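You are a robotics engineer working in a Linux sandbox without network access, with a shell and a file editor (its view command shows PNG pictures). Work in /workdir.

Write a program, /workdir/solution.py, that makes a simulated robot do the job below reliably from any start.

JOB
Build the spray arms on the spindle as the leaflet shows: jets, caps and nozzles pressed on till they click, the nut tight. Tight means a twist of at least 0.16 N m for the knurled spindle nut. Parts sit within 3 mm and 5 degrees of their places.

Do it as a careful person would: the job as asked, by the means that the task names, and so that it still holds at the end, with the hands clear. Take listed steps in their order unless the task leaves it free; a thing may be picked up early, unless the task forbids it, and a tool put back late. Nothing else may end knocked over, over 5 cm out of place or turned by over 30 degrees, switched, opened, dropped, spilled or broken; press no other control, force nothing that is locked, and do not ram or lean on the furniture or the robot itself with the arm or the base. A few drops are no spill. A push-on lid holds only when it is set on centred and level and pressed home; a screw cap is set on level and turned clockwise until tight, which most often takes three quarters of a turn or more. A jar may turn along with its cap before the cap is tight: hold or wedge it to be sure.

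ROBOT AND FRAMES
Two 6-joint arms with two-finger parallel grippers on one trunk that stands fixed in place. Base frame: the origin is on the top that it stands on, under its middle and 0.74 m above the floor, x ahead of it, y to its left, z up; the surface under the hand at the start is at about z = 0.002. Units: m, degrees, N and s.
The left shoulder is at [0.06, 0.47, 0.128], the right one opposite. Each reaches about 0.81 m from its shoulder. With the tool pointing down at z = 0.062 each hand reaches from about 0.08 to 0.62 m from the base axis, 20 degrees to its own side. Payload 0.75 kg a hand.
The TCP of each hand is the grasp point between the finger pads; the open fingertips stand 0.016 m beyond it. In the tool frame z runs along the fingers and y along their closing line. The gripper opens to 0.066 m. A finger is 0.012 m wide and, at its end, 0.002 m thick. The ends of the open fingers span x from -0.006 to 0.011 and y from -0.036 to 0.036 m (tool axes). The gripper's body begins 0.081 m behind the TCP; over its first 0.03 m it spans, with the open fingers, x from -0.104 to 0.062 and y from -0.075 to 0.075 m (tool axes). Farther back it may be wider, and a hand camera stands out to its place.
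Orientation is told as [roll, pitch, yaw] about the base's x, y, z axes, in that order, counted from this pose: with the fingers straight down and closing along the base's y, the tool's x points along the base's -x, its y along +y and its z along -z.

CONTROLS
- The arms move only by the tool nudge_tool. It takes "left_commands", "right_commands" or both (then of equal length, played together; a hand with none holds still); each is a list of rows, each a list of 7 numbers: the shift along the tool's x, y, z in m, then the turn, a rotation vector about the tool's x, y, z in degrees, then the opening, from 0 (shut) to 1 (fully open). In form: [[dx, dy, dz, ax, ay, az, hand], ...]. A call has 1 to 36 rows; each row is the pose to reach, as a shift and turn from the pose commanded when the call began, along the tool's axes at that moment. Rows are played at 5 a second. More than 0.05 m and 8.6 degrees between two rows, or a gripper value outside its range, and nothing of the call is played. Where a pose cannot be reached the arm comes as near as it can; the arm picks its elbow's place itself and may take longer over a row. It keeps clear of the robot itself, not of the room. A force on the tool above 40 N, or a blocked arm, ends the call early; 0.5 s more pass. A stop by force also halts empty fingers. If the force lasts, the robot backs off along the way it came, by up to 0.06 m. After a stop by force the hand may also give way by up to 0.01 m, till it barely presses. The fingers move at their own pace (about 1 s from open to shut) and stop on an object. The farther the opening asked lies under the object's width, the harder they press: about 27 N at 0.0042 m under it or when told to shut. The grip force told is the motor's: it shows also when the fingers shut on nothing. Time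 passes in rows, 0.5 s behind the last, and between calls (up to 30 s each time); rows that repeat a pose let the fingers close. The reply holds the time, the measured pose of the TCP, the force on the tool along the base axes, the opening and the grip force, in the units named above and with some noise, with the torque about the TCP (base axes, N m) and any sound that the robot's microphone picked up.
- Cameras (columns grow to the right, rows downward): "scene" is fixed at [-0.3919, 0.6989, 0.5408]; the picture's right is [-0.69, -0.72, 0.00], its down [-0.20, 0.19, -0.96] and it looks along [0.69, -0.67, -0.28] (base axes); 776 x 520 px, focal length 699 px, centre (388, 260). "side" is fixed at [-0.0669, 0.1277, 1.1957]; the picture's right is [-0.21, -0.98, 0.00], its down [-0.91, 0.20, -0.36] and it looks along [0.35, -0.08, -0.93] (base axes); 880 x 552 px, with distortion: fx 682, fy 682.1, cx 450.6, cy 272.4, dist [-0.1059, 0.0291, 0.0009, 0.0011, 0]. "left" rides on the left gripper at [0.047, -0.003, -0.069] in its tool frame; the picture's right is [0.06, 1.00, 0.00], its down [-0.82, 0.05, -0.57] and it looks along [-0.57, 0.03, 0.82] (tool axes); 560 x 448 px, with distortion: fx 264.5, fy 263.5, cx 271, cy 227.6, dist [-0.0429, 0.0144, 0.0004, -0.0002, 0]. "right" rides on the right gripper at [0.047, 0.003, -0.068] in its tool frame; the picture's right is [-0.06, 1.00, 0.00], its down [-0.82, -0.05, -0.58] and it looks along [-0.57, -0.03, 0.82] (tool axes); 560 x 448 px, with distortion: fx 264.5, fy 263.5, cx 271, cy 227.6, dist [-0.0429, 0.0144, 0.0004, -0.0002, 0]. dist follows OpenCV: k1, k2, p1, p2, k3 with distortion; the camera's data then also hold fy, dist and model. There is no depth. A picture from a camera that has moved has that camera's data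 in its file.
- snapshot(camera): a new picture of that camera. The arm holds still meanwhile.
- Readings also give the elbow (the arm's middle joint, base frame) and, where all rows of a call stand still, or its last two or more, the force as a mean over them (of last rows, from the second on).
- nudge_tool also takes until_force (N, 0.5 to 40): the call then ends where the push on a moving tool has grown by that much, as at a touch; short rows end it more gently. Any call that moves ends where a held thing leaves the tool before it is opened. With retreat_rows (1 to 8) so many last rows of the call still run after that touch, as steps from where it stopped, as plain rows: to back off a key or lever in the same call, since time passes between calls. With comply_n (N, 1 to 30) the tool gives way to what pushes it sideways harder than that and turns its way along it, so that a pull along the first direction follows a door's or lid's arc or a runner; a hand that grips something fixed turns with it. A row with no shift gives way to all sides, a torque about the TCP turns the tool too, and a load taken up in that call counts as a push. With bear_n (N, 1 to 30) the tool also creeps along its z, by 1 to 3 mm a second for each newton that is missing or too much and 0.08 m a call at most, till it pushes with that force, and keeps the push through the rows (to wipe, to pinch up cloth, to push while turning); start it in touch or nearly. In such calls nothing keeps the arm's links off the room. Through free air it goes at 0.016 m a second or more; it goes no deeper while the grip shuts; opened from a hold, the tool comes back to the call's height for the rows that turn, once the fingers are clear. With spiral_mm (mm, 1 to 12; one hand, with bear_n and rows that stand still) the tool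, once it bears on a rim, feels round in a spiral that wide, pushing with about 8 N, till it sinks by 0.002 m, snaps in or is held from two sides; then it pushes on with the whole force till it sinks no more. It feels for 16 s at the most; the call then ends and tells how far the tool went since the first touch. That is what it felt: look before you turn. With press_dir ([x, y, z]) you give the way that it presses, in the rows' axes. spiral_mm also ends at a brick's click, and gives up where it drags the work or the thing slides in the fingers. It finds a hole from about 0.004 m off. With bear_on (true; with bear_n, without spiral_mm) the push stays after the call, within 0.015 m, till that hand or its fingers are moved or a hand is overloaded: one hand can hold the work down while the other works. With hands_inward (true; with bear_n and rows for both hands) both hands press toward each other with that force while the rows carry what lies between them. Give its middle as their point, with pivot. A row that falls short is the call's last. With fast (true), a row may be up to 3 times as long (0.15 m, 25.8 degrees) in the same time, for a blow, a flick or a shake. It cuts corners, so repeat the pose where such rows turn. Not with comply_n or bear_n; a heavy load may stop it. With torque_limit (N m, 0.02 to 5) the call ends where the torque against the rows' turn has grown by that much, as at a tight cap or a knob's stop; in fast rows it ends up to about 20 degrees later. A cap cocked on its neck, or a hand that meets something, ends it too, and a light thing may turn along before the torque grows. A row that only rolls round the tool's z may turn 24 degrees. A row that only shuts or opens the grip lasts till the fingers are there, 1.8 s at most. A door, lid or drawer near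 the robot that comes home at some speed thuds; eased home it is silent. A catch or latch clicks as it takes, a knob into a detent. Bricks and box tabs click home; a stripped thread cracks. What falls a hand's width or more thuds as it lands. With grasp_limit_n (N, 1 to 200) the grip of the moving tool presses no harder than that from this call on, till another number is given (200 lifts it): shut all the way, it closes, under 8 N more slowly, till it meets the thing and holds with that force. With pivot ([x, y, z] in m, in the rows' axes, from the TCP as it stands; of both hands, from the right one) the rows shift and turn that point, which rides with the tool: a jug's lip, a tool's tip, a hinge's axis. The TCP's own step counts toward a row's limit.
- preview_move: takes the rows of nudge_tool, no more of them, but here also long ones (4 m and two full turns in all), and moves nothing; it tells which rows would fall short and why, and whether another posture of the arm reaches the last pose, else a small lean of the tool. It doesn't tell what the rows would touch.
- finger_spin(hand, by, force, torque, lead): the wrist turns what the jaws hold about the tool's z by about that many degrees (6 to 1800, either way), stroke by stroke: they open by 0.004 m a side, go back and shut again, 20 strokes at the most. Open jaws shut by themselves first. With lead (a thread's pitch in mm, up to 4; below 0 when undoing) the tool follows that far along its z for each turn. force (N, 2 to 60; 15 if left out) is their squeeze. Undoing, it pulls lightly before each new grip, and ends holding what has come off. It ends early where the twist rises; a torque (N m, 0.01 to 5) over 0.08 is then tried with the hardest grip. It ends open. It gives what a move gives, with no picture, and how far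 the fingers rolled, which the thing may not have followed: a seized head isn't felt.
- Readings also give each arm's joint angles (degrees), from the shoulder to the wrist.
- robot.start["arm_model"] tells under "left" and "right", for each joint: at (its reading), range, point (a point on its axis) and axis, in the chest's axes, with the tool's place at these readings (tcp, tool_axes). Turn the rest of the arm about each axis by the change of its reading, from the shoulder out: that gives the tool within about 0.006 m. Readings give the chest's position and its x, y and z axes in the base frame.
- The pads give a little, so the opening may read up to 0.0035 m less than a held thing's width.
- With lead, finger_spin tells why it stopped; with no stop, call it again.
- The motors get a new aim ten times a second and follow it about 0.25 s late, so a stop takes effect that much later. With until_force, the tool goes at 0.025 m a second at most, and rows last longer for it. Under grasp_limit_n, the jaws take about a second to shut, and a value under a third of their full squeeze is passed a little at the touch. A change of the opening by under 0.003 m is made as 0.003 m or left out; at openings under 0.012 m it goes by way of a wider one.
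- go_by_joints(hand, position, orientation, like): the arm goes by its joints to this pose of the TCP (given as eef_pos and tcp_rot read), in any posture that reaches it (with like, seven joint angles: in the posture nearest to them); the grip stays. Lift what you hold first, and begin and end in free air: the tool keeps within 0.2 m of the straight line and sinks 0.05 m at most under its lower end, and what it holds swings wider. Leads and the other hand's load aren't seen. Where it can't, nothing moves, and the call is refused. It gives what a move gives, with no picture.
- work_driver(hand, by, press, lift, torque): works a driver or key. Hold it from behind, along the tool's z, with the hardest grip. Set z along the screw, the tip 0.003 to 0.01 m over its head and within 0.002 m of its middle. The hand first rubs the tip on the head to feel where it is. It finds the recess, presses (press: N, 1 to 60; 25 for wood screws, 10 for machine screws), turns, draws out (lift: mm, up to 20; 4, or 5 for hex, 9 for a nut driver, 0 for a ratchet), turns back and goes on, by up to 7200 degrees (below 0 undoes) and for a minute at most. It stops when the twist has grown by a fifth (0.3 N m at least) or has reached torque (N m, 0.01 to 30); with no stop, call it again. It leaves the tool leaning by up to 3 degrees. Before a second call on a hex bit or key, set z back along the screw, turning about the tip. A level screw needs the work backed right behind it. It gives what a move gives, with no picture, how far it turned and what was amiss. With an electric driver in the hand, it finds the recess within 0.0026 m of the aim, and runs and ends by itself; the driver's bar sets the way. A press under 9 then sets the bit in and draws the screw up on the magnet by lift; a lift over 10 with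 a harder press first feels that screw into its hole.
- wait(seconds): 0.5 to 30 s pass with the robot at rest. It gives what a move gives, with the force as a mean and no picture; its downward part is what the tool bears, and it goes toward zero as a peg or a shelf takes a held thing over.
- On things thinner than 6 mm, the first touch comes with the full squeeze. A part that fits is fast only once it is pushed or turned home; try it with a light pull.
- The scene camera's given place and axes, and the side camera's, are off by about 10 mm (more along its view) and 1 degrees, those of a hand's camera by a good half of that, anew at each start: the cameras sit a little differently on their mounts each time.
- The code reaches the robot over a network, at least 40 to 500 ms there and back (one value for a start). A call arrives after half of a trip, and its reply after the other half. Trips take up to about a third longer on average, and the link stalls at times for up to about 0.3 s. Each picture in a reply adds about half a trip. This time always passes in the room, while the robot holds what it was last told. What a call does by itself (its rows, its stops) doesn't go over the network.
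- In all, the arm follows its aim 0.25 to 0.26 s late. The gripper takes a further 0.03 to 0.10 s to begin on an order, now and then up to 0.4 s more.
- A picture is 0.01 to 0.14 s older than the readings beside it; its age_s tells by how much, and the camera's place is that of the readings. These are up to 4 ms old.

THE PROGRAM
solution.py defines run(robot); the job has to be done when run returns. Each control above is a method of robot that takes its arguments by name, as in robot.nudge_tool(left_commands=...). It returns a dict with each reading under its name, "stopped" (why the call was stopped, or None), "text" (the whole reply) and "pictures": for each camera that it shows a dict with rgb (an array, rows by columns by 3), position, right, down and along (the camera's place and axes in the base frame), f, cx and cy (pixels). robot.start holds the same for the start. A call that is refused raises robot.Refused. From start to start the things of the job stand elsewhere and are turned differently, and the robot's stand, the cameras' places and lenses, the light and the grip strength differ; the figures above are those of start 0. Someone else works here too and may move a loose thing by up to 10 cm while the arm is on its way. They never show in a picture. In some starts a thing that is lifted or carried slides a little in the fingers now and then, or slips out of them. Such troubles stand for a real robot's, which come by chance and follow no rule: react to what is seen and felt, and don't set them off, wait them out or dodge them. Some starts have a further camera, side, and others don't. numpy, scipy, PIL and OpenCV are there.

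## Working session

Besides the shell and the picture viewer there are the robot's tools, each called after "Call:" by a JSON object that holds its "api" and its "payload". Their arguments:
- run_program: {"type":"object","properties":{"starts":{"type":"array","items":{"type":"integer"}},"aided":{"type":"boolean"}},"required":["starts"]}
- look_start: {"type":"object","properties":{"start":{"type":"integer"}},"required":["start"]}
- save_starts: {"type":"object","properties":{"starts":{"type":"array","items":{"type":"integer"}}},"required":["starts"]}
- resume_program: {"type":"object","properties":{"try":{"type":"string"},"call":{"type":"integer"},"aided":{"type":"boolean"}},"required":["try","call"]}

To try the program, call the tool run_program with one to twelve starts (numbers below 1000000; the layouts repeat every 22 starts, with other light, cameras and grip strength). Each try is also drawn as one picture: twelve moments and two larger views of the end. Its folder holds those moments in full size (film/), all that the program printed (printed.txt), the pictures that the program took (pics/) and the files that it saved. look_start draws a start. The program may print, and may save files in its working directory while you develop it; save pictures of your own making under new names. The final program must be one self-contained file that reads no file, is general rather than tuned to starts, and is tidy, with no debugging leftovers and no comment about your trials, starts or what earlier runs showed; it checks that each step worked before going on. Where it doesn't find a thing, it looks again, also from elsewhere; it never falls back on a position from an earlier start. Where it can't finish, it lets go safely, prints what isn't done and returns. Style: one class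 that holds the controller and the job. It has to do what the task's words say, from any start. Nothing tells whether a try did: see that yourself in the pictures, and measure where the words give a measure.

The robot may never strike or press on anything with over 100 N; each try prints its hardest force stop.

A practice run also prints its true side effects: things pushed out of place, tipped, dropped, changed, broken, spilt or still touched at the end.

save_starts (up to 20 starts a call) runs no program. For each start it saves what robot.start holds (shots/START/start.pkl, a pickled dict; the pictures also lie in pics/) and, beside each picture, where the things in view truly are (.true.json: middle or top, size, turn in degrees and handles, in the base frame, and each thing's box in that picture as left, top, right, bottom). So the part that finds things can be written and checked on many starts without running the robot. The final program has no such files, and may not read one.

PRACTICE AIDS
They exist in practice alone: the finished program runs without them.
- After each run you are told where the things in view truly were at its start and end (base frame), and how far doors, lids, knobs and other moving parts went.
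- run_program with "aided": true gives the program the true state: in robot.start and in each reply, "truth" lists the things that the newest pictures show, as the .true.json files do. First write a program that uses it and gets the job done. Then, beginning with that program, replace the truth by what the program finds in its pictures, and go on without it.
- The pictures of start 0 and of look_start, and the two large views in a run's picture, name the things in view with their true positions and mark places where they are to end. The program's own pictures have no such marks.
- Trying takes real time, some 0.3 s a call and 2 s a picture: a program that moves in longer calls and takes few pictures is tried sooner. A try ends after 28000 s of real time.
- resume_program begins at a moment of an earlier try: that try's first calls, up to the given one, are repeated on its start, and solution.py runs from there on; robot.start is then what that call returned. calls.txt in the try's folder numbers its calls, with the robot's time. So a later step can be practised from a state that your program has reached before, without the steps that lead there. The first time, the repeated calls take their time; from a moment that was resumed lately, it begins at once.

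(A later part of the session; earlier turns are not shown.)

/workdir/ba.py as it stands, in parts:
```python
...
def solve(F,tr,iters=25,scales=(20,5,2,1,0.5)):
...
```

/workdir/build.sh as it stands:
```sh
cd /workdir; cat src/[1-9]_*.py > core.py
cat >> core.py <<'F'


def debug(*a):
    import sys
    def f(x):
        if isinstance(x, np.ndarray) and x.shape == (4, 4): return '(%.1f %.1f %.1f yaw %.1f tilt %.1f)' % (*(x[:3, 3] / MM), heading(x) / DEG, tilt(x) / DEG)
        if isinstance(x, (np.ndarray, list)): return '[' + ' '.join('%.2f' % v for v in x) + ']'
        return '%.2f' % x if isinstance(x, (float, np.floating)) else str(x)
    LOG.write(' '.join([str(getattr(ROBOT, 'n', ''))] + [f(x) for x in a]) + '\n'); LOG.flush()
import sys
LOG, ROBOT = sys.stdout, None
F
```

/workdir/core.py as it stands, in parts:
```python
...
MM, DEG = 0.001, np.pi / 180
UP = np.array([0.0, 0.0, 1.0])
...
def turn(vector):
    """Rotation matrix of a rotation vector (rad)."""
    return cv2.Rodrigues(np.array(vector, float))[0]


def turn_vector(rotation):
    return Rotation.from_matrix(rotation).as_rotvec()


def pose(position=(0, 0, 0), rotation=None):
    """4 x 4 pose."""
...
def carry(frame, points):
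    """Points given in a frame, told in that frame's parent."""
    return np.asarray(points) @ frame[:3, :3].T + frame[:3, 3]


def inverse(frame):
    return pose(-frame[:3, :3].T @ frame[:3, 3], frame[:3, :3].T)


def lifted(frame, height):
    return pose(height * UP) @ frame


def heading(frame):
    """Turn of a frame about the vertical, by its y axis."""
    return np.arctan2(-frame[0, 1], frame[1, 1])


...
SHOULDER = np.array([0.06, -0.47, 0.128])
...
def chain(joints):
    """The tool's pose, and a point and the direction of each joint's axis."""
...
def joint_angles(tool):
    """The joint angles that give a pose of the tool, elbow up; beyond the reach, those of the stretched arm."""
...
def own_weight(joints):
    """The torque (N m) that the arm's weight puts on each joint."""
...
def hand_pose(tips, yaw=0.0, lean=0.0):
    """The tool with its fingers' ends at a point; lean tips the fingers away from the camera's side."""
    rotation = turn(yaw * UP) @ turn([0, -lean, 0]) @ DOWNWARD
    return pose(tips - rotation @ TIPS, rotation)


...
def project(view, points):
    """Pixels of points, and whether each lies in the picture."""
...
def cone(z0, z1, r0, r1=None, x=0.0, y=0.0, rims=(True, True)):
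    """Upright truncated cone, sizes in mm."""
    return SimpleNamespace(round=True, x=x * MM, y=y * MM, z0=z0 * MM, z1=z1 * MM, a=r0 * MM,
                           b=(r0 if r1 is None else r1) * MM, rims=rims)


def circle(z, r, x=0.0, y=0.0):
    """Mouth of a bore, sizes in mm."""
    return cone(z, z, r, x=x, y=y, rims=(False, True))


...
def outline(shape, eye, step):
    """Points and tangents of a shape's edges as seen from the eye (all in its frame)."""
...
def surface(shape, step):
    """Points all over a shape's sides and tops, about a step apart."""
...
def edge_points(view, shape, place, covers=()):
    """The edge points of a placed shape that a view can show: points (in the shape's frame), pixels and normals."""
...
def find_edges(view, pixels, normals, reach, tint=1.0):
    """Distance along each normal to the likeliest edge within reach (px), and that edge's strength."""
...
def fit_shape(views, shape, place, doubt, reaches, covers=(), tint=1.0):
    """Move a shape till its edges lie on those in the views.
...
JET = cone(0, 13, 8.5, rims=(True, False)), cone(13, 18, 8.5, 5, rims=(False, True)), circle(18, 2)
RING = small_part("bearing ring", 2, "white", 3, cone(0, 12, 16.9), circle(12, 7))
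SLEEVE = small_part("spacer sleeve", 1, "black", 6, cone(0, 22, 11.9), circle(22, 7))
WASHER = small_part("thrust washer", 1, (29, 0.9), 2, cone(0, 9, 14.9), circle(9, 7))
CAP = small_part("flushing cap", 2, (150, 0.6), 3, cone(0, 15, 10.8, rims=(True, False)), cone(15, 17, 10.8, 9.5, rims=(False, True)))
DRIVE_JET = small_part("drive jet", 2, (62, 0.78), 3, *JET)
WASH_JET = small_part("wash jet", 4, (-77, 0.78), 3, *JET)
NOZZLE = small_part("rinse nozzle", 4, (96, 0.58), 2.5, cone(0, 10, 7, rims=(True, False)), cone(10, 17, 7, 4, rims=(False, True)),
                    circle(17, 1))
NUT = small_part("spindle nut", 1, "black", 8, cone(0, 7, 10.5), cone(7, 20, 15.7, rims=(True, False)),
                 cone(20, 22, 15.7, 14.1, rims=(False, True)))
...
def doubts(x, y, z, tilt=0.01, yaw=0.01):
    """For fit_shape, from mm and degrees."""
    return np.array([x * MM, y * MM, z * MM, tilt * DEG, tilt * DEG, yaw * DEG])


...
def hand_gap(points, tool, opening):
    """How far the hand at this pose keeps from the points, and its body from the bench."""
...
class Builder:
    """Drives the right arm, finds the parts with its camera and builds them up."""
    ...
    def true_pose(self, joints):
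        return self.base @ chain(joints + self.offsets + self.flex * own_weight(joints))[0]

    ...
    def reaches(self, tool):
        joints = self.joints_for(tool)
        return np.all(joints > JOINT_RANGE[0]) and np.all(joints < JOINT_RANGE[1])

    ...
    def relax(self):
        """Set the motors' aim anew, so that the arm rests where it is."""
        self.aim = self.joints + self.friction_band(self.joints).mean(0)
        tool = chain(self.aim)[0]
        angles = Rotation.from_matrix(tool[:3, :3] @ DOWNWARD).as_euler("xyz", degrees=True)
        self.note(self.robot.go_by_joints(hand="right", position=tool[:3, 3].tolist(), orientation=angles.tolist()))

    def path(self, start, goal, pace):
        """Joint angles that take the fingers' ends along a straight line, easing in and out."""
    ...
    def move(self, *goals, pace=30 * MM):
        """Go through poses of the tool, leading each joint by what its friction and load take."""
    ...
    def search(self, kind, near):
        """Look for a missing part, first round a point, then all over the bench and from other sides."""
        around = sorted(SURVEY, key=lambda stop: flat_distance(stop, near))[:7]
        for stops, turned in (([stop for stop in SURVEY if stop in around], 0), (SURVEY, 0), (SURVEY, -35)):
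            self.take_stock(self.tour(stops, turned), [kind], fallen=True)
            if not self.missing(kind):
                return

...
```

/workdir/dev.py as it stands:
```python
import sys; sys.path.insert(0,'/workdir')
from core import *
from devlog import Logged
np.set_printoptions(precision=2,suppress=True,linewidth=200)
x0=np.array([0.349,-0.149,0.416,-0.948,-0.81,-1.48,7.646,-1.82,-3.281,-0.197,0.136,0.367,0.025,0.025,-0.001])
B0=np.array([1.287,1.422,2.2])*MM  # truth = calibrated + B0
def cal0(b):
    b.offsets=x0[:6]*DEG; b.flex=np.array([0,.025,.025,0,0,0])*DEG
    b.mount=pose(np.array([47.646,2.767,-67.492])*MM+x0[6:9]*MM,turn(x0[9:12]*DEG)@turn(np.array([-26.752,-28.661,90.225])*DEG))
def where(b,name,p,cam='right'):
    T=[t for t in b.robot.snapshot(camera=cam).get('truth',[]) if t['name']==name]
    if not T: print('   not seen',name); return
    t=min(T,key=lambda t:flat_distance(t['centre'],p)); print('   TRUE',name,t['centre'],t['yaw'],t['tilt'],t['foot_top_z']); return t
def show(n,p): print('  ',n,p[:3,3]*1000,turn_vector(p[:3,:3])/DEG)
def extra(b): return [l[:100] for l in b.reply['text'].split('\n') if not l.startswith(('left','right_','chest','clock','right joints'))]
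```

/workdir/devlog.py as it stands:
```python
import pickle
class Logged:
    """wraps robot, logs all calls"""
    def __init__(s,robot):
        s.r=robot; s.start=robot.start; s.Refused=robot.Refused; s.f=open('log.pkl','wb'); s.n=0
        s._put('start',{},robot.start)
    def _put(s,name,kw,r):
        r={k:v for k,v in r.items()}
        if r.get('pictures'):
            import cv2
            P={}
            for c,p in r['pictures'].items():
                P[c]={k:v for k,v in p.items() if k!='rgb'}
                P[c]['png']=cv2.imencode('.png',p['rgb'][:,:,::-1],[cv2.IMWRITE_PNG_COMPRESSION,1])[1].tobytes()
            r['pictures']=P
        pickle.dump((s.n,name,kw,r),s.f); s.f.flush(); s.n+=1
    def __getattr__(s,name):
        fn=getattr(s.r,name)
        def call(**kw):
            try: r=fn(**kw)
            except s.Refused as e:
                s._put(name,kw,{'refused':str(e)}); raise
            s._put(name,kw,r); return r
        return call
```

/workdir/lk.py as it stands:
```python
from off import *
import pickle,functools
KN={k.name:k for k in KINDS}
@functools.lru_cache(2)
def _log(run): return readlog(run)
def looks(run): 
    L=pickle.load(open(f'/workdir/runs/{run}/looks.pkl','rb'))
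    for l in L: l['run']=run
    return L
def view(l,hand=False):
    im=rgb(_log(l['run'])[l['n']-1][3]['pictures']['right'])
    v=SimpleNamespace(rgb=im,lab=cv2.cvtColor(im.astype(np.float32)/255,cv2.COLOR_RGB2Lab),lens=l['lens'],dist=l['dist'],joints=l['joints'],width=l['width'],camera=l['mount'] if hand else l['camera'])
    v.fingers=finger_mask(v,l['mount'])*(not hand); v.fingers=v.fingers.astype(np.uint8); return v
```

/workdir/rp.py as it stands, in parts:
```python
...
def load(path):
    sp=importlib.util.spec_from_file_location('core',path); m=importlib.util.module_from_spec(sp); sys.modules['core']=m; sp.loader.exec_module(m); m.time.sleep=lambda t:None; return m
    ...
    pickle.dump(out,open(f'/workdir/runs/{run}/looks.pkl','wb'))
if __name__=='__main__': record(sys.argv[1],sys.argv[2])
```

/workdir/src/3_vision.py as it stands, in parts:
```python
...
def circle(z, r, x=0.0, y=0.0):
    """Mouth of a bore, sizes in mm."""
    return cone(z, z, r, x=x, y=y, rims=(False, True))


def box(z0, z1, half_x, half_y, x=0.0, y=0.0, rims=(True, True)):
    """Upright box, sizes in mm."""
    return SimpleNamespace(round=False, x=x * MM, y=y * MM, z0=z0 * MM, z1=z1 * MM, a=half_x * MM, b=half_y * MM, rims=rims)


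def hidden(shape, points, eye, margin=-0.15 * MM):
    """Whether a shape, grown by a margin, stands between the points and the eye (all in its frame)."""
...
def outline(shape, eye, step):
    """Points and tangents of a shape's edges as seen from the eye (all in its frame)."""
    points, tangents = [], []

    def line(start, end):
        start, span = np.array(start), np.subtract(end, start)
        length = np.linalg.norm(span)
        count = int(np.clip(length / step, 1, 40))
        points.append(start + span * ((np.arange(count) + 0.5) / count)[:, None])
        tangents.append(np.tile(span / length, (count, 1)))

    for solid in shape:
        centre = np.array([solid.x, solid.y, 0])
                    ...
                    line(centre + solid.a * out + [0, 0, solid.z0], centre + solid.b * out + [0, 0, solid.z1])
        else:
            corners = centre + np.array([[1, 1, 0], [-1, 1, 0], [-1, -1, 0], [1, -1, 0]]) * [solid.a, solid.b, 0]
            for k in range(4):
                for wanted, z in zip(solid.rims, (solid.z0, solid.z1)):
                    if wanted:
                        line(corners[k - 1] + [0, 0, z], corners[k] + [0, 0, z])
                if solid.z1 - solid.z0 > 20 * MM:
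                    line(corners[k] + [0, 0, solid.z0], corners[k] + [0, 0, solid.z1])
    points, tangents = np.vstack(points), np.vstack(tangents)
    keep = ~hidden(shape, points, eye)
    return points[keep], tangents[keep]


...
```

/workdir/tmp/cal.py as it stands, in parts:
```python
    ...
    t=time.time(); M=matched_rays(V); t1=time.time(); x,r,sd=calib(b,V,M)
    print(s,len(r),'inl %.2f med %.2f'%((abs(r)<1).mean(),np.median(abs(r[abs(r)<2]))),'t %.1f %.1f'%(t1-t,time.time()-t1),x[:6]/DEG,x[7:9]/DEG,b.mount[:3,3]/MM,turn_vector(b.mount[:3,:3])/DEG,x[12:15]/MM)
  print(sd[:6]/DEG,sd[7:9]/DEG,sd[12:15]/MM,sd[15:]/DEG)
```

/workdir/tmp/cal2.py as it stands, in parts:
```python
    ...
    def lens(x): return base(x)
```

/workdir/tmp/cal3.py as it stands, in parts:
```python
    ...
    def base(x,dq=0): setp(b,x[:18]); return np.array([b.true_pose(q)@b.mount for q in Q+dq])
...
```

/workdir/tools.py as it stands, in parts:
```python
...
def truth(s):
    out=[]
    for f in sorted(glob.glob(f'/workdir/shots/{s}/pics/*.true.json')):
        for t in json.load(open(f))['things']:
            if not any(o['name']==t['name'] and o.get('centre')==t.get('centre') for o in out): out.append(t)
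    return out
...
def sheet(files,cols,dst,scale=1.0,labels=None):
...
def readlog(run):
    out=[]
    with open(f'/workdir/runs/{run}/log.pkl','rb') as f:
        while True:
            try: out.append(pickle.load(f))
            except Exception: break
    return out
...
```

View /workdir/tmp/a.png

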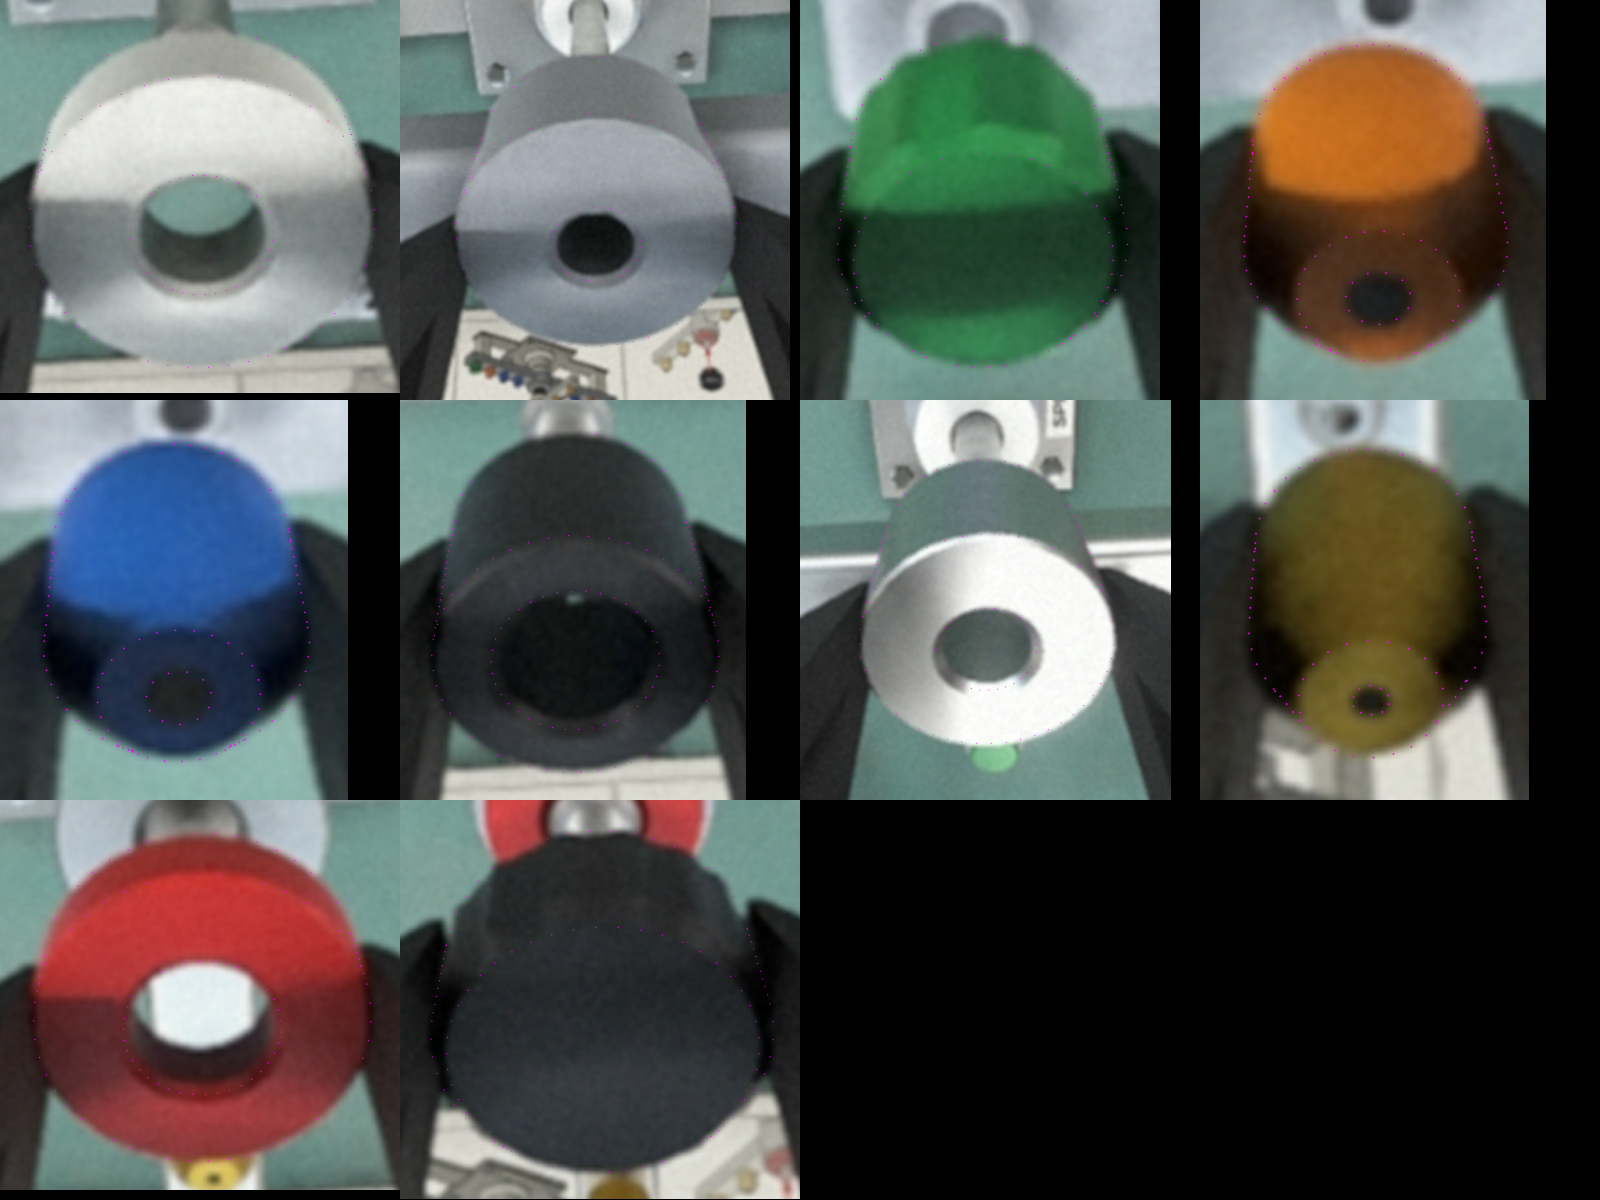

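```bash
cd /workdir && cat > tmp/dims.py <<'E'
import sys; sys.path.insert(0,'/workdir')
from lk import *
def groups(runs):
    G={}
    for run in runs:
        cur=[]
        for l in looks(run):
            if l['fn']=='pick' and not l['held']:
                cur.append(l)
            elif l['fn']=='pick' and l['held']:
                if len(cur)>=3: G.setdefault(l['held'][0],[]).append(([view(x) for x in cur[-3:]],cur[-1]['tool']@l['held'][1] ))
                cur=[]
    return G
def jfit(fn,x0,names,G,reaches=(3,2,1.5,1.5,1.5),zdoubt=2):
    x=np.array(x0,float); P=[pose(p[:3,3],turn(heading(p)*UP)) for _,p in G]; k=len(x)
    for reach in reaches:
        sh=fn(x); H=np.eye(k)*0.3; g=np.zeros(k); inl=[]
        for i,(V,_) in enumerate(G):
            P[i]=fit_shape(V,sh,P[i],doubts(2,2,zdoubt,0.3,0.5),(reach,1.5))[0]; pl=P[i]; obs=[]
            for v in V:
                Q,uv,nn=edge_points(v,sh,pl)
                if len(Q)<5: continue
                d,s=find_edges(v,uv,nn,reach); J=[]; eye=carry(inverse(pl),v.camera[:3,3])
                for a in range(k):
                    y=x.copy(); y[a]+=0.002
                    Q2,_=outline(fn(y),eye,3*np.linalg.norm(eye)/v.lens[0,0]); dd,ii=cKDTree(Q2).query(Q); j=((project(v,carry(pl,Q2[ii]))[0]-uv)*nn).sum(1)/0.002; j[dd>2e-5]=0; J.append(j)
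                for u in np.eye(3): J.append(((project(v,carry(pl,Q)+u*1e-5)[0]-uv)*nn).sum(1)/0.01)
                obs.append((np.array(J).T,d,np.clip((s-1.5)/8,0,1)))
            J,d,w=[np.concatenate(a) for a in zip(*obs)]; W=w/(1+(d/(reach/3))**2); A=J.T@(J*W[:,None]); b=J.T@(W*d); A[k:,k:]+=np.eye(3)*.25
            S=np.linalg.solve(A[k:,k:],A[k:,:k]); H+=A[:k,:k]-A[:k,k:]@S; g+=b[:k]-S.T@b[k:]; inl.append(np.mean((abs(d)<.8)&(w>.12)))
        x+=np.linalg.solve(H,g)
    print(' '.join('%s=%.2f'%(n,a) for n,a in zip(names.split(),x)),'inl %.2f'%np.mean(inl),len(G),'z',np.round([p[2,3]/MM for p in P],1)[:14],flush=True)
    return x
if __name__=='__main__':
    G=groups(['023_start2','023_start7','023_start8'])
    for name,h,r in (('bearing ring',12,16.9),('spacer sleeve',22,11.9),('thrust washer',9,14.9)):
        jfit(lambda x:[cone(0,h,x[0]),circle(x[1],x[2])],[r,h-1,6.2],'r zb rb',G[name])
        jfit(lambda x:[cone(0,x[3],x[0]),circle(x[1],x[2])],[r,h-1,6.2,h],'r zb rb h',G[name])
    jfit(lambda x:[cone(0,x[0],x[1],rims=(True,False)),cone(x[0],x[2],x[1],x[3],rims=(False,True)),circle(x[2],x[4])],[13,8.5,18,5,2],'zs r h rt rb',G['wash jet']+G['drive jet'])
    jfit(lambda x:[cone(0,x[0],x[1],rims=(True,False)),cone(x[0],x[2],x[1],x[3],rims=(False,True)),circle(x[2],x[4])],[10,7,17,4,1],'zs r h rt rb',G['rinse nozzle'])
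    jfit(lambda x:[cone(0,x[0],x[1],rims=(True,False)),cone(x[0],x[2],x[1],x[3],rims=(False,True))],[15,10.8,17,9.5],'zs r h rt',G['flushing cap'])
    jfit(lambda x:[cone(0,7,10.5),cone(x[4],x[0],x[1],rims=(True,False)),cone(x[0],x[2],x[1],x[3],rims=(False,True))],[20,15.7,22,14.1,7],'zs r h rt z0',G['spindle nut'])
E
python tmp/dims.py; python -c "
from tools import *
print({t['name']:t['size'] for t in truth(2)})"
```

```text
r=16.90 zb=11.00 rb=6.20 inl 0.82 5 z [-0.1 -2.1  0.  -1.9 -1.9]
r=16.89 zb=10.64 rb=6.15 h=10.96 inl 0.85 5 z [ 1.3 -0.8  1.2 -0.6 -0.6]
r=11.84 zb=21.00 rb=6.20 inl 0.77 6 z [-2.3 -0.3  1.9 -0.2  0.2  0.1]
r=11.82 zb=20.48 rb=6.27 h=20.79 inl 0.80 6 z [-1.   1.2 -0.1  1.2  1.7  1.5]
r=14.96 zb=8.00 rb=6.20 inl 0.71 12 z [-0.9 -1.2  0.6  0.2 -1.2 -1.4 -1.3 -1.2 -1.4 -1.1 -1.5 -1.5]
r=14.99 zb=6.97 rb=6.11 h=7.16 inl 0.79 12 z [1.  1.  0.4 0.2 0.9 0.8 0.7 0.9 0.7 0.9 0.7 0.6]
zs=12.47 r=8.38 h=17.91 rt=5.04 rb=1.91 inl 0.87 21 z [ 1.5  1.3  1.1  2.  -0.8  1.   0.2  0.7 -0.6  1.3 -0.4 -0.1 -0.3  1.8]
zs=10.45 r=6.97 h=17.19 rt=4.03 rb=0.94 inl 0.91 17 z [-0.  -0.5 -1.3  0.3 -0.1 -0.6 -0.7 -0.1 -1.8 -0.5  1.5 -0.9 -0.1 -0. ]
zs=14.58 r=10.91 h=16.65 rt=9.77 inl 0.80 8 z [-2.3 -0.3 -0.3 -1.8  0.1 -1.9 -0.4  0.6]
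zs=19.90 r=15.57 h=22.14 rt=14.08 z0=7.12 inl 0.83 2 z [1.3 0.8]
{'bearing ring': [0.034, 0.032, 0.012], 'wash arm': [0.324, 0.042, 0.026], 'spacer sleeve': [0.024, 0.023, 0.022], 'rinse arm': [0.232, 0.034, 0.03], 'thrust washer': [0.03, 0.029, 0.009], 'drive jet': [0.017, 0.017, 0.018], 'wash jet': [0.017, 0.017, 0.018], 'flushing cap': [0.022, 0.022, 0.016], 'rinse nozzle': [0.014, 0.014, 0.017]}
```

```bash
cd /workdir && cat > tmp/body.py <<'E'
import sys; sys.path.insert(0,'/workdir')
from lk import *
from lk import _log
for run,ns in (('023_start2',(411,413,418,419,420,455,457,464)),('023_start7',(383,385,388,390,392,422,424,431)),('023_start8',(423,425,432,463,464,465,466,467))):
    l=looks(run)[-1]; base,off,flex=l['cal']
    for n in ns:
        r=_log(run)[n-1][3]
        R=Rotation.from_euler("xyz", r["right_tcp_rot"], degrees=True).as_matrix() @ DOWNWARD
        q=joint_angles(pose(r["right_eef_pos"],R)); T=base@chain(q+off+flex*own_weight(q))[0]
        p=carry(inverse(T),carry(l['stand'],[0,0,.166]))/MM
        print(run,n,'spindle top in tool: x %.1f y %.1f back %.1f'%(p[0],p[1],17-p[2]),r['right_ft_force'],r['right_gripper_width'])
E
python tmp/body.py
```

```text
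023_start2 411 spindle top in tool: x 4.5 y 46.6 back 91.0 [-4.8, -3.2, 5.4] 0.0153
023_start2 413 spindle top in tool: x 4.4 y 46.6 back 91.0 [-8.0, -7.5, 10.3] 0.0153
023_start2 418 spindle top in tool: x 4.4 y 46.5 back 91.0 [2.4, 2.1, 29.0] 0.0153
023_start2 419 spindle top in tool: x 1.7 y 46.6 back 93.0 [-5.8, -3.5, 22.9] 0.0153
023_start2 420 spindle top in tool: x 0.5 y 46.2 back 95.1 [1.3, 0.6, 33.8] 0.0153
023_start2 455 spindle top in tool: x 8.5 y -49.6 back 90.5 [-4.3, -4.6, 3.6] 0.0156
023_start2 457 spindle top in tool: x 8.5 y -49.8 back 90.5 [-3.1, -3.3, 10.5] 0.0156
023_start2 464 spindle top in tool: x 8.5 y -50.3 back 90.6 [0.9, 2.4, 39.1] 0.0156
023_start7 383 spindle top in tool: x 2.8 y 47.2 back 92.0 [-8.4, -6.2, 4.5] 0.0156
023_start7 385 spindle top in tool: x 2.8 y 47.0 back 92.2 [-11.4, -8.5, 13.2] 0.0156
023_start7 388 spindle top in tool: x 1.3 y 46.6 back 93.5 [-5.5, -4.3, 16.8] 0.0156
023_start7 390 spindle top in tool: x -0.9 y 46.1 back 95.7 [1.9, 1.1, 27.3] 0.0156
023_start7 392 spindle top in tool: x -1.2 y 46.1 back 96.4 [2.4, -0.4, 38.2] 0.0156
023_start7 422 spindle top in tool: x 8.7 y -48.9 back 90.4 [-7.7, -7.8, 3.6] 0.0156
023_start7 424 spindle top in tool: x 8.8 y -49.0 back 90.4 [-7.5, -7.1, 10.0] 0.0156
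023_start7 431 spindle top in tool: x 8.7 y -48.9 back 90.6 [3.2, 3.4, 37.4] 0.0156
023_start8 423 spindle top in tool: x 8.2 y 48.7 back 89.6 [-7.0, -5.5, 4.8] 0.0159
023_start8 425 spindle top in tool: x 8.2 y 48.7 back 89.7 [-10.6, -7.8, 12.7] 0.0159
023_start8 432 spindle top in tool: x 8.1 y 48.8 back 89.6 [1.5, 0.1, 34.2] 0.0159
023_start8 463 spindle top in tool: x 1.4 y -49.1 back 91.8 [0.0, 1.0, 16.1] 0.0156
023_start8 464 spindle top in tool: x 1.2 y -49.1 back 92.0 [1.6, 0.8, 20.9] 0.0156
023_start8 465 spindle top in tool: x 1.0 y -49.3 back 92.1 [1.1, 1.7, 23.9] 0.0156
023_start8 466 spindle top in tool: x 0.9 y -49.1 back 92.7 [5.2, 6.1, 32.5] 0.0156
023_start8 467 spindle top in tool: x -0.0 y -48.7 back 93.6 [2.4, 2.9, 33.0] 0.0156
```

```bash
cd /workdir
cp solution.py devsol.py; cat > solution.py <<'E'
import sys; sys.path.insert(0,'/workdir')
from dev import *
import time,pickle
def run(robot):
    b=Builder(robot); b.relax()
    b.move(hand_pose(np.array([.2,-.3,.15]),30*DEG))
    def pv(tools):
        rows=[]
        for t in tools:
            s=inverse(chain(b.aim)[0])@t
            rows.append([*s[:3,3],*turn_vector(s[:3,:3])/DEG,0.7])
        return robot.preview_move(right_commands=np.array(rows).tolist())
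    out=[]; first=0
    for lean in (0,-12,-22,12):
      for rel in (0,-45,-90,-135,45,90,135,180):
        line=[]
        for r in (.12,.13,.14,.15,.16,.18):
            az=70*DEG; tip=SHOULDER*[1,1,0]+[r*np.cos(az),r*np.sin(az),.004]
            g=hand_pose(tip,az+rel*DEG,lean*DEG)
            if not b.reaches(g): line.append('  x  '); continue
            way=[b.true_pose(j) for j in b.path(b.tool,lifted(g,.1),.05)]+[lifted(g,.045),lifted(g,.02),g]
            try: rep=pv(way)
            except robot.Refused as e: line.append('ref'); print(e); continue
            out.append((lean,rel,r,len(way),rep))
            if first<2 and ('short' in rep['text'] or first==0): print(len(way),{k:v for k,v in rep.items()}); first+=1
            line.append('SHORT' if 'short by' in rep['text'] else ' ok  ')
        print(lean,rel,*line)
    pickle.dump(out,open('pv.pkl','wb'))
E
python - <<'E'
from tools import *
L=readlog('023_start2')
import collections
c=collections.Counter()
for n,name,kw,r in L:
    for l in r.get('text','').split('\n'):
        if l.startswith('heard'): c[name,l]+=1
print(c); print([r['text'] for n,name,kw,r in L if name=='snapshot'][3][:300])
E
```

```text
Counter({('nudge_tool', 'heard: snap'): 11})
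taken
```

Call:
{"api": "run_program", "payload": {"starts": [2]}}

```text
start 2: the program ran to its end; ended at 56 s after 171 calls; force stops 0; side effects: none; picture: runs/024_start2/film.png
truly, at the start (base frame, m): bearing ring middle [0.352, -0.414, 0.008], turned -130.0 degrees; wash arm middle [0.465, -0.033, 0.015], turned -89.0 degrees; spacer sleeve middle [0.173, -0.117, 0.011], turned 92.0 degrees; bearing ring middle [0.147, -0.202, 0.006], turned -17.0 degrees; rinse arm middle [0.485, -0.381, 0.017], turned -90.0 degrees; thrust washer middle [0.284, -0.365, 0.007], turned 36.0 degrees; drive jet middle [0.237, -0.175, 0.011], turned -153.0 degrees; wash jet middle [0.235, -0.098, 0.011], turned -47.0 degrees; wash jet middle [0.306, 0.006, 0.011], turned -134.0 degrees; wash jet middle [0.274, -0.133, 0.011], turned -97.0 degrees; wash jet middle [0.057, -0.089, 0.009], turned 54.0 degrees; drive jet middle [0.303, 0.057, 0.011], turned 10.0 degrees; flushing cap middle [0.214, -0.226, 0.008], turned 157.0 degrees; flushing cap middle [0.244, 0.045, 0.01], turned -89.0 degrees; rinse nozzle middle [0.304, -0.516, 0.011], turned 114.0 degrees; rinse nozzle middle [0.217, -0.288, 0.009], turned -22.0 degrees
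truly, at the end (base frame, m): bearing ring middle [0.352, -0.414, 0.008], turned -130.0 degrees; wash arm middle [0.465, -0.033, 0.015], turned -89.0 degrees; spacer sleeve middle [0.173, -0.117, 0.011], turned 92.0 degrees; bearing ring middle [0.147, -0.202, 0.006], turned -17.0 degrees; rinse arm middle [0.485, -0.381, 0.017], turned -90.0 degrees; thrust washer middle [0.284, -0.365, 0.007], turned 36.0 degrees; drive jet middle [0.237, -0.175, 0.011], turned -153.0 degrees; wash jet middle [0.235, -0.098, 0.011], turned -47.0 degrees; wash jet middle [0.306, 0.006, 0.011], turned -134.0 degrees; wash jet middle [0.274, -0.133, 0.011], turned -97.0 degrees; wash jet middle [0.057, -0.089, 0.009], turned 54.0 degrees; drive jet middle [0.303, 0.057, 0.011], turned 10.0 degrees; flushing cap middle [0.214, -0.226, 0.008], turned 157.0 degrees; flushing cap middle [0.244, 0.045, 0.01], turned -89.0 degrees; rinse nozzle middle [0.304, -0.516, 0.011], turned 114.0 degrees; rinse nozzle middle [0.217, -0.288, 0.009], turned -22.0 degrees
11 {'stopped': None, 'text': "right hand would fall short: row 10, 11 (row 10: the arm would meet the robot's body; short by 0.022 m and 0.0 degrees; no clear posture reaches the last pose from here; it does with the tool turned by [-14.0, 5.0, 0.0] degrees about the base axes)", 'right hand would fall short': "row 10, 11 (row 10: the arm would meet the robot's body; short by 0.022 m and 0.0 degrees; no clear posture reaches the last pose from here; it does with the tool turned by [-14.0, 5.0, 0.0] degrees about the base axes)", 'pictures': {}}
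11 {'stopped': None, 'text': "right hand would fall short: row 11 (row 11: the arm would meet the robot's body; short by 0.016 m and 0.0 degrees; no clear posture reaches the last pose from here; it does with the tool turned by [-14.0, -6.0, 0.0] degrees about the base axes)", 'right hand would fall short': "row 11 (row 11: the arm would meet the robot's body; short by 0.016 m and 0.0 degrees; no clear posture reaches the last pose from here; it does with the tool turned by [-14.0, -6.0, 0.0] degrees about the base axes)", 'pictures': {}}
0 0 SHORT SHORT  ok    ok    ok    ok  
0 -45 SHORT SHORT SHORT SHORT SHORT  ok  
0 -90 SHORT SHORT SHORT SHORT SHORT  ok  
0 -135 SHORT SHORT SHORT SHORT SHORT  ok  
0 45 SHORT SHORT SHORT SHORT SHORT  ok  
0 90 SHORT SHORT SHORT SHORT SHORT  ok  
0 135 SHORT SHORT SHORT SHORT SHORT  ok  
0 180   x     x     x     x     x     x  
-12 0  ok    ok    ok    ok    ok    ok  
-12 -45 SHORT SHORT SHORT SHORT  ok    ok  
-12 -90 SHORT SHORT SHORT SHORT SHORT  ok  
-12 -135 SHORT SHORT SHORT SHORT SHORT  ok  
-12 45 SHORT SHORT SHORT SHORT  ok    ok  
-12 90 SHORT SHORT SHORT SHORT SHORT  ok  
-12 135 SHORT SHORT SHORT SHORT SHORT SHORT
-12 180   x     x     x     x     x     x  
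-22 0  ok    ok    ok    ok    ok    ok  
-22 -45 SHORT SHORT SHORT  ok    ok    ok  
-22 -90 SHORT SHORT SHORT SHORT SHORT  ok  
-22 -135 SHORT SHORT SHORT SHORT SHORT SHORT
-22 45 SHORT SHORT SHORT  ok    ok    ok  
-22 90 SHORT SHORT SHORT SHORT SHORT  ok  
-22 135 SHORT SHORT SHORT SHORT SHORT SHORT
-22 180   x     x     x     x     x     x  
12 0 SHORT SHORT SHORT SHORT SHORT  ok  
12 -45 SHORT SHORT SHORT SHORT SHORT  ok  
12 -90 SHORT SHORT SHORT SHORT SHORT  ok  
12 -135 SHORT SHORT SHORT SHORT  ok    ok  
12 45 SHORT SHORT SHORT SHORT SHORT  ok  
12 90 SHORT SHORT SHORT SHORT SHORT  ok  
12 135 SHORT SHORT SHORT SHORT SHORT  ok  
12 180   x     x     x     x     x     x
```

```bash
cd /workdir && cp devsol.py solution.py && cat > tmp/hous.py <<'E'
import sys,re,pickle; sys.path.insert(0,'/workdir')
from dev import *
import core
D=[]
for lean,rel,r,n,rep in pickle.load(open('runs/024_start2/pv.pkl','rb')):
    az=70*DEG; tip=SHOULDER*[1,1,0]+[r*np.cos(az),r*np.sin(az),.004]; g=hand_pose(tip,az+rel*DEG,lean*DEG)
    m=re.search(r'short: row ([0-9, ]+)',rep['text']); rows=[int(x) for x in m.group(1).split(',')] if m else []
    for k,h in enumerate((.1,.045,.02,0)):
        D.append((lifted(g,h),(n-3+k) in rows,lean,rel,r,h))
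print(len(D),sum(d[1] for d in D)); print(set(re.sub(r'[-0-9.]+','#',x[4]['text'])[:150] for x in pickle.load(open('runs/024_start2/pv.pkl','rb'))))
bad=np.array([d[1] for d in D])
for R in (55,65,75,85):
  for H in (130,150,170):
    pts=surface([cone(0,12,108),cone(12,H,R)],6*MM)+SHOULDER*[1,1,0]
    g=np.array([hand_gap(pts,d[0],46*MM) for d in D])/MM
    thr=g[bad].max(); print(R,H,'max gap of refused %.1f'%thr,'ok but below',(g[~bad]<=thr).sum(),'of',(~bad).sum(), [d[2:] for d,x in zip(D,g) if d[1] and x>thr-1][:2])
E
python tmp/hous.py
```

```text
672 332
{"right hand would fall short: row #, #, # (row #: the arm would meet the robot's body; short by # m and # degrees; no clear posture reaches the last po", "right hand would fall short: row #, #, #, # (row #: the arm would meet the robot's body; short by # m and # degrees; no clear posture reaches the last", "right hand would fall short: row # (row #: the arm would meet the robot's body; short by # m and # degrees; no clear posture reaches the last pose fro", 'every row is in reach', "right hand would fall short: row #, # (row #: the arm would meet the robot's body; short by # m and # degrees; no clear posture reaches the last pose "}
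55 130 max gap of refused 40.0 ok but below 105 of 340 [(-12, -45, 0.14, 0.045), (-12, 45, 0.14, 0.045)]
55 150 max gap of refused 40.0 ok but below 141 of 340 [(-12, -45, 0.14, 0.045), (-12, 45, 0.14, 0.045)]
55 170 max gap of refused 40.0 ok but below 179 of 340 [(-12, -45, 0.14, 0.045), (-12, 45, 0.14, 0.045)]
65 130 max gap of refused 40.0 ok but below 164 of 340 [(-22, -45, 0.14, 0.045)]
65 150 max gap of refused 40.0 ok but below 206 of 340 [(-22, -45, 0.14, 0.045)]
65 170 max gap of refused 40.0 ok but below 242 of 340 [(-22, -45, 0.14, 0.045)]
75 130 max gap of refused 36.6 ok but below 204 of 340 [(-22, -45, 0.14, 0.045)]
75 150 max gap of refused 33.9 ok but below 215 of 340 [(-22, -45, 0.14, 0.045)]
75 170 max gap of refused 34.0 ok but below 251 of 340 [(-22, -45, 0.14, 0.045)]
85 130 max gap of refused 27.5 ok but below 198 of 340 [(-22, -45, 0.14, 0.045)]
85 150 max gap of refused 23.8 ok but below 205 of 340 [(-22, -45, 0.14, 0.045)]
85 170 max gap of refused 24.0 ok but below 232 of 340 [(-22, -45, 0.14, 0.045)]
```

```bash
cd /workdir && cat >> tmp/hous.py <<'E'
for lean in (0,-12,-22,12):
  for rel in (0,-45,45,-90,90,135):
    print(lean,rel,' | '.join(''.join('X' if d[1] else '.' for d in D if d[2:5]==(lean,rel,r)) for r in (.12,.13,.14,.15,.16,.18)))
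E
python tmp/hous.py | tail -24; python - <<'E'
import cv2
im=cv2.imread('/workdir/start0/pics/000_scene.png'); a=cv2.resize(im[100:420,560:776],None,fx=2.5,fy=2.5,interpolation=cv2.INTER_CUBIC)
s=cv2.imread('/workdir/start0/pics/000_side.png'); b=cv2.resize(s[250:552,600:880],None,fx=2.6,fy=2.6,interpolation=cv2.INTER_CUBIC)
from tools import sheet; sheet([a,b],2,'/workdir/tmp/a.png')
E
```

```text
0 0 ..XX | ...X | .... | .... | .... | ....
0 -45 .XXX | .XXX | .XXX | .XXX | ..XX | ....
0 45 .XXX | .XXX | .XXX | ..XX | ...X | ....
0 -90 .XXX | .XXX | .XXX | .XXX | ..XX | ....
0 90 .XXX | .XXX | .XXX | .XXX | ..XX | ....
0 135 .XXX | .XXX | .XXX | .XXX | ..XX | ....
-12 0 .... | .... | .... | .... | .... | ....
-12 -45 .XXX | .XXX | .XXX | ..XX | .... | ....
-12 45 .XXX | .XXX | .XXX | ...X | .... | ....
-12 -90 .XXX | .XXX | .XXX | .XXX | ..XX | ....
-12 90 .XXX | .XXX | .XXX | .XXX | ..XX | ....
-12 135 .XXX | .XXX | .XXX | .XXX | .XXX | ...X
-22 0 .... | .... | .... | .... | .... | ....
-22 -45 .XXX | .XXX | .XXX | .... | .... | ....
-22 45 .XXX | .XXX | ...X | .... | .... | ....
-22 -90 .XXX | .XXX | .XXX | .XXX | .XXX | ....
-22 90 .XXX | .XXX | .XXX | .XXX | ..XX | ....
-22 135 XXXX | .XXX | .XXX | .XXX | .XXX | ..XX
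12 0 .XXX | ..XX | ..XX | ...X | ...X | ....
12 -45 .XXX | .XXX | .XXX | .XXX | ..XX | ....
12 45 .XXX | .XXX | .XXX | .XXX | ..XX | ....
12 -90 .XXX | .XXX | .XXX | .XXX | ..XX | ....
12 90 .XXX | .XXX | .XXX | .XXX | ..XX | ....
12 135 .XXX | .XXX | .XXX | ..XX | ...X | ....
```

View /workdir/tmp/a.png

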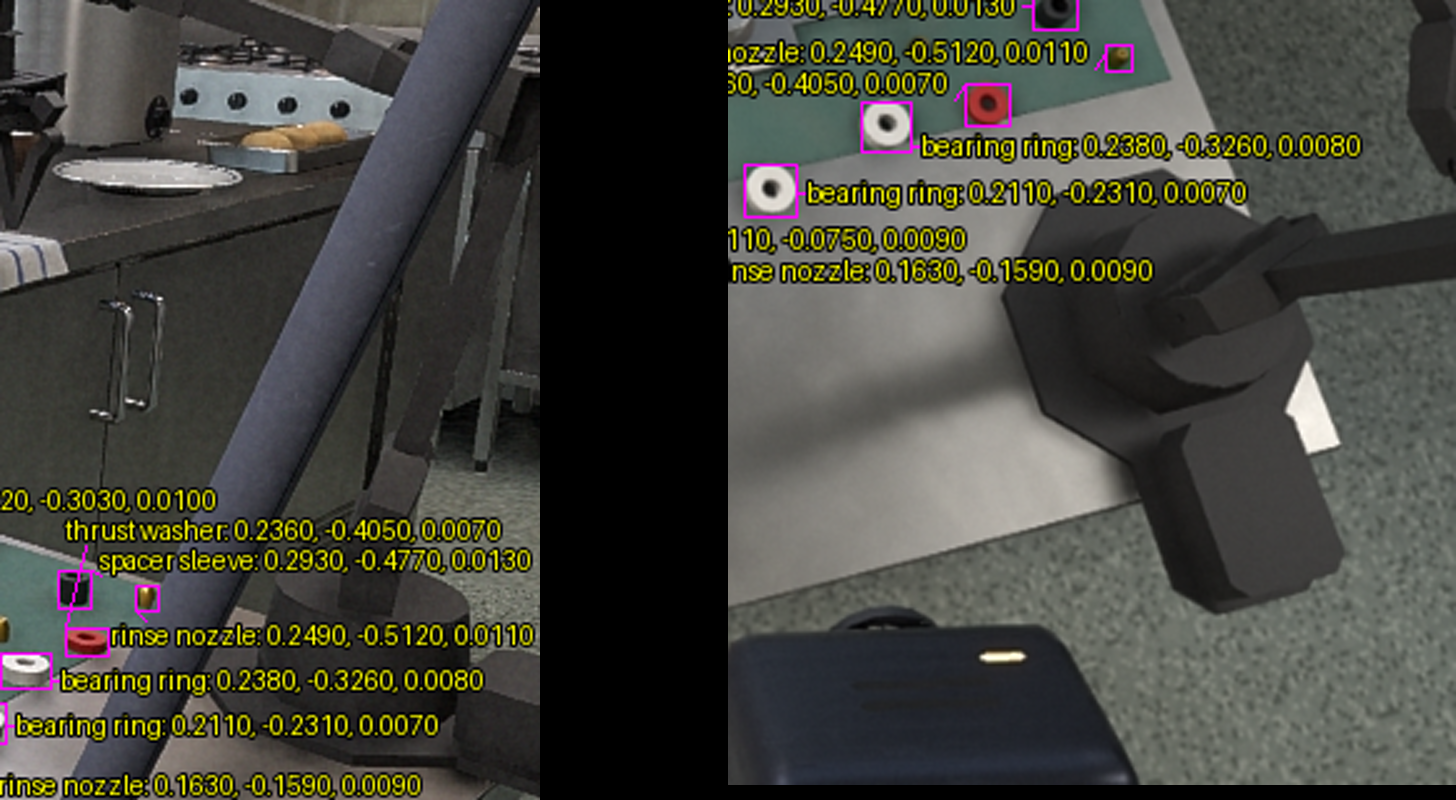

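```bash
cd /workdir && python - <<'E'
s=open('src/3_vision.py').read()
s=s.replace("""    points, tangents = [], []

    def line(start, end):""","""    points, tangents, sunk = [], [], []

    def line(start, end):""")
s=s.replace("""                    line(corners[k] + [0, 0, solid.z0], corners[k] + [0, 0, solid.z1])
    points, tangents = np.vstack(points), np.vstack(tangents)
    keep = ~hidden(shape, points, eye)
""","""                    line(corners[k] + [0, 0, solid.z0], corners[k] + [0, 0, solid.z1])
        sunk += [solid.z0 == solid.z1] * (sum(map(len, points)) - len(sunk))
    points, tangents = np.vstack(points), np.vstack(tangents)
    keep = ~hidden(shape, points + 1.5 * MM * np.outer(sunk, UP), eye)
""")
s=s.replace('''"""Mouth of a bore, sizes in mm."""''','''"""Mouth of a bore, which may lie a chamfer's depth under the surface; sizes in mm."""''')
open('src/3_vision.py','w').write(s)
E
sh build.sh; cat > tmp/dims2.py <<'E'
import sys; sys.path.insert(0,'/workdir/tmp')
from dims import *
G=groups(['023_start2','023_start7','023_start8'])
for name,h,r in (('bearing ring',12,16.9),('spacer sleeve',22,11.9),('thrust washer',8,14.9)):
    jfit(lambda x:[cone(x[3],h,x[0]),circle(x[1],x[2])],[r,h-.7,6.2,1],'r zb rb z0',G[name])
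def arm(x,ys):
    return [box(x[0],x[1],x[2],x[3]),cone(0,x[4],x[5]),circle(x[6],x[7])]+[s for k,y in enumerate(ys) for sg in (-1,1) for s in (cone(x[1],x[8],x[10+2*(y>140)],y=sg*x[14+k],rims=(True,False)),circle(x[9],x[11+2*(y>140)],y=sg*x[14+k]))]
jfit(lambda x:arm(x,(48,80,112,146)),[0,16.7,13.7,162,25.8,21.8,25,6.2,24.5,26,4.1,2.3,5.7,4.3,48,80,112,146],'z0 z1 a b hz hr zb rb sz mz sr mr cr cm y1 y2 y3 y4',G['wash arm'])
jfit(lambda x:arm(x,(55,100)),[0,14,7.8,115,29.8,17.7,29,6.2,22,23.5,3.45,1.4,5.7,4.3,55,100],'z0 z1 a b hz hr zb rb sz mz sr mr cr cm y1 y2',G['rinse arm'])
E
python tmp/dims2.py
```

```text
r=16.87 zb=11.46 rb=6.12 z0=1.16 inl 0.88 5 z [ 0.3 -1.6  0.3 -1.3 -1.5]
r=11.82 zb=21.26 rb=6.33 z0=1.11 inl 0.78 6 z [-2.   0.1  1.7  0.1  0.6  0.5]
r=15.01 zb=7.57 rb=6.10 z0=0.88 inl 0.80 12 z [ 0.2  0.1  0.6  2.1  0.2 -0.1 -0.2  0.  -0.2  0.1 -0.3 -0.3]
z0=0.49 z1=16.56 a=13.81 b=160.81 hz=25.29 hr=21.82 zb=24.35 rb=6.03 sz=23.87 mz=25.80 sr=4.16 mr=2.11 cr=5.93 cm=4.29 y1=47.92 y2=79.85 y3=111.84 y4=146.11 inl 0.62 3 z [-0.1  0.3  0.8]
z0=0.24 z1=14.27 a=7.70 b=113.85 hz=29.87 hr=17.61 zb=28.80 rb=6.09 sz=22.15 mz=24.01 sr=3.24 mr=1.16 cr=5.70 cm=4.30 y1=54.09 y2=98.40 inl 0.77 2 z [0.3 0.3]
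```

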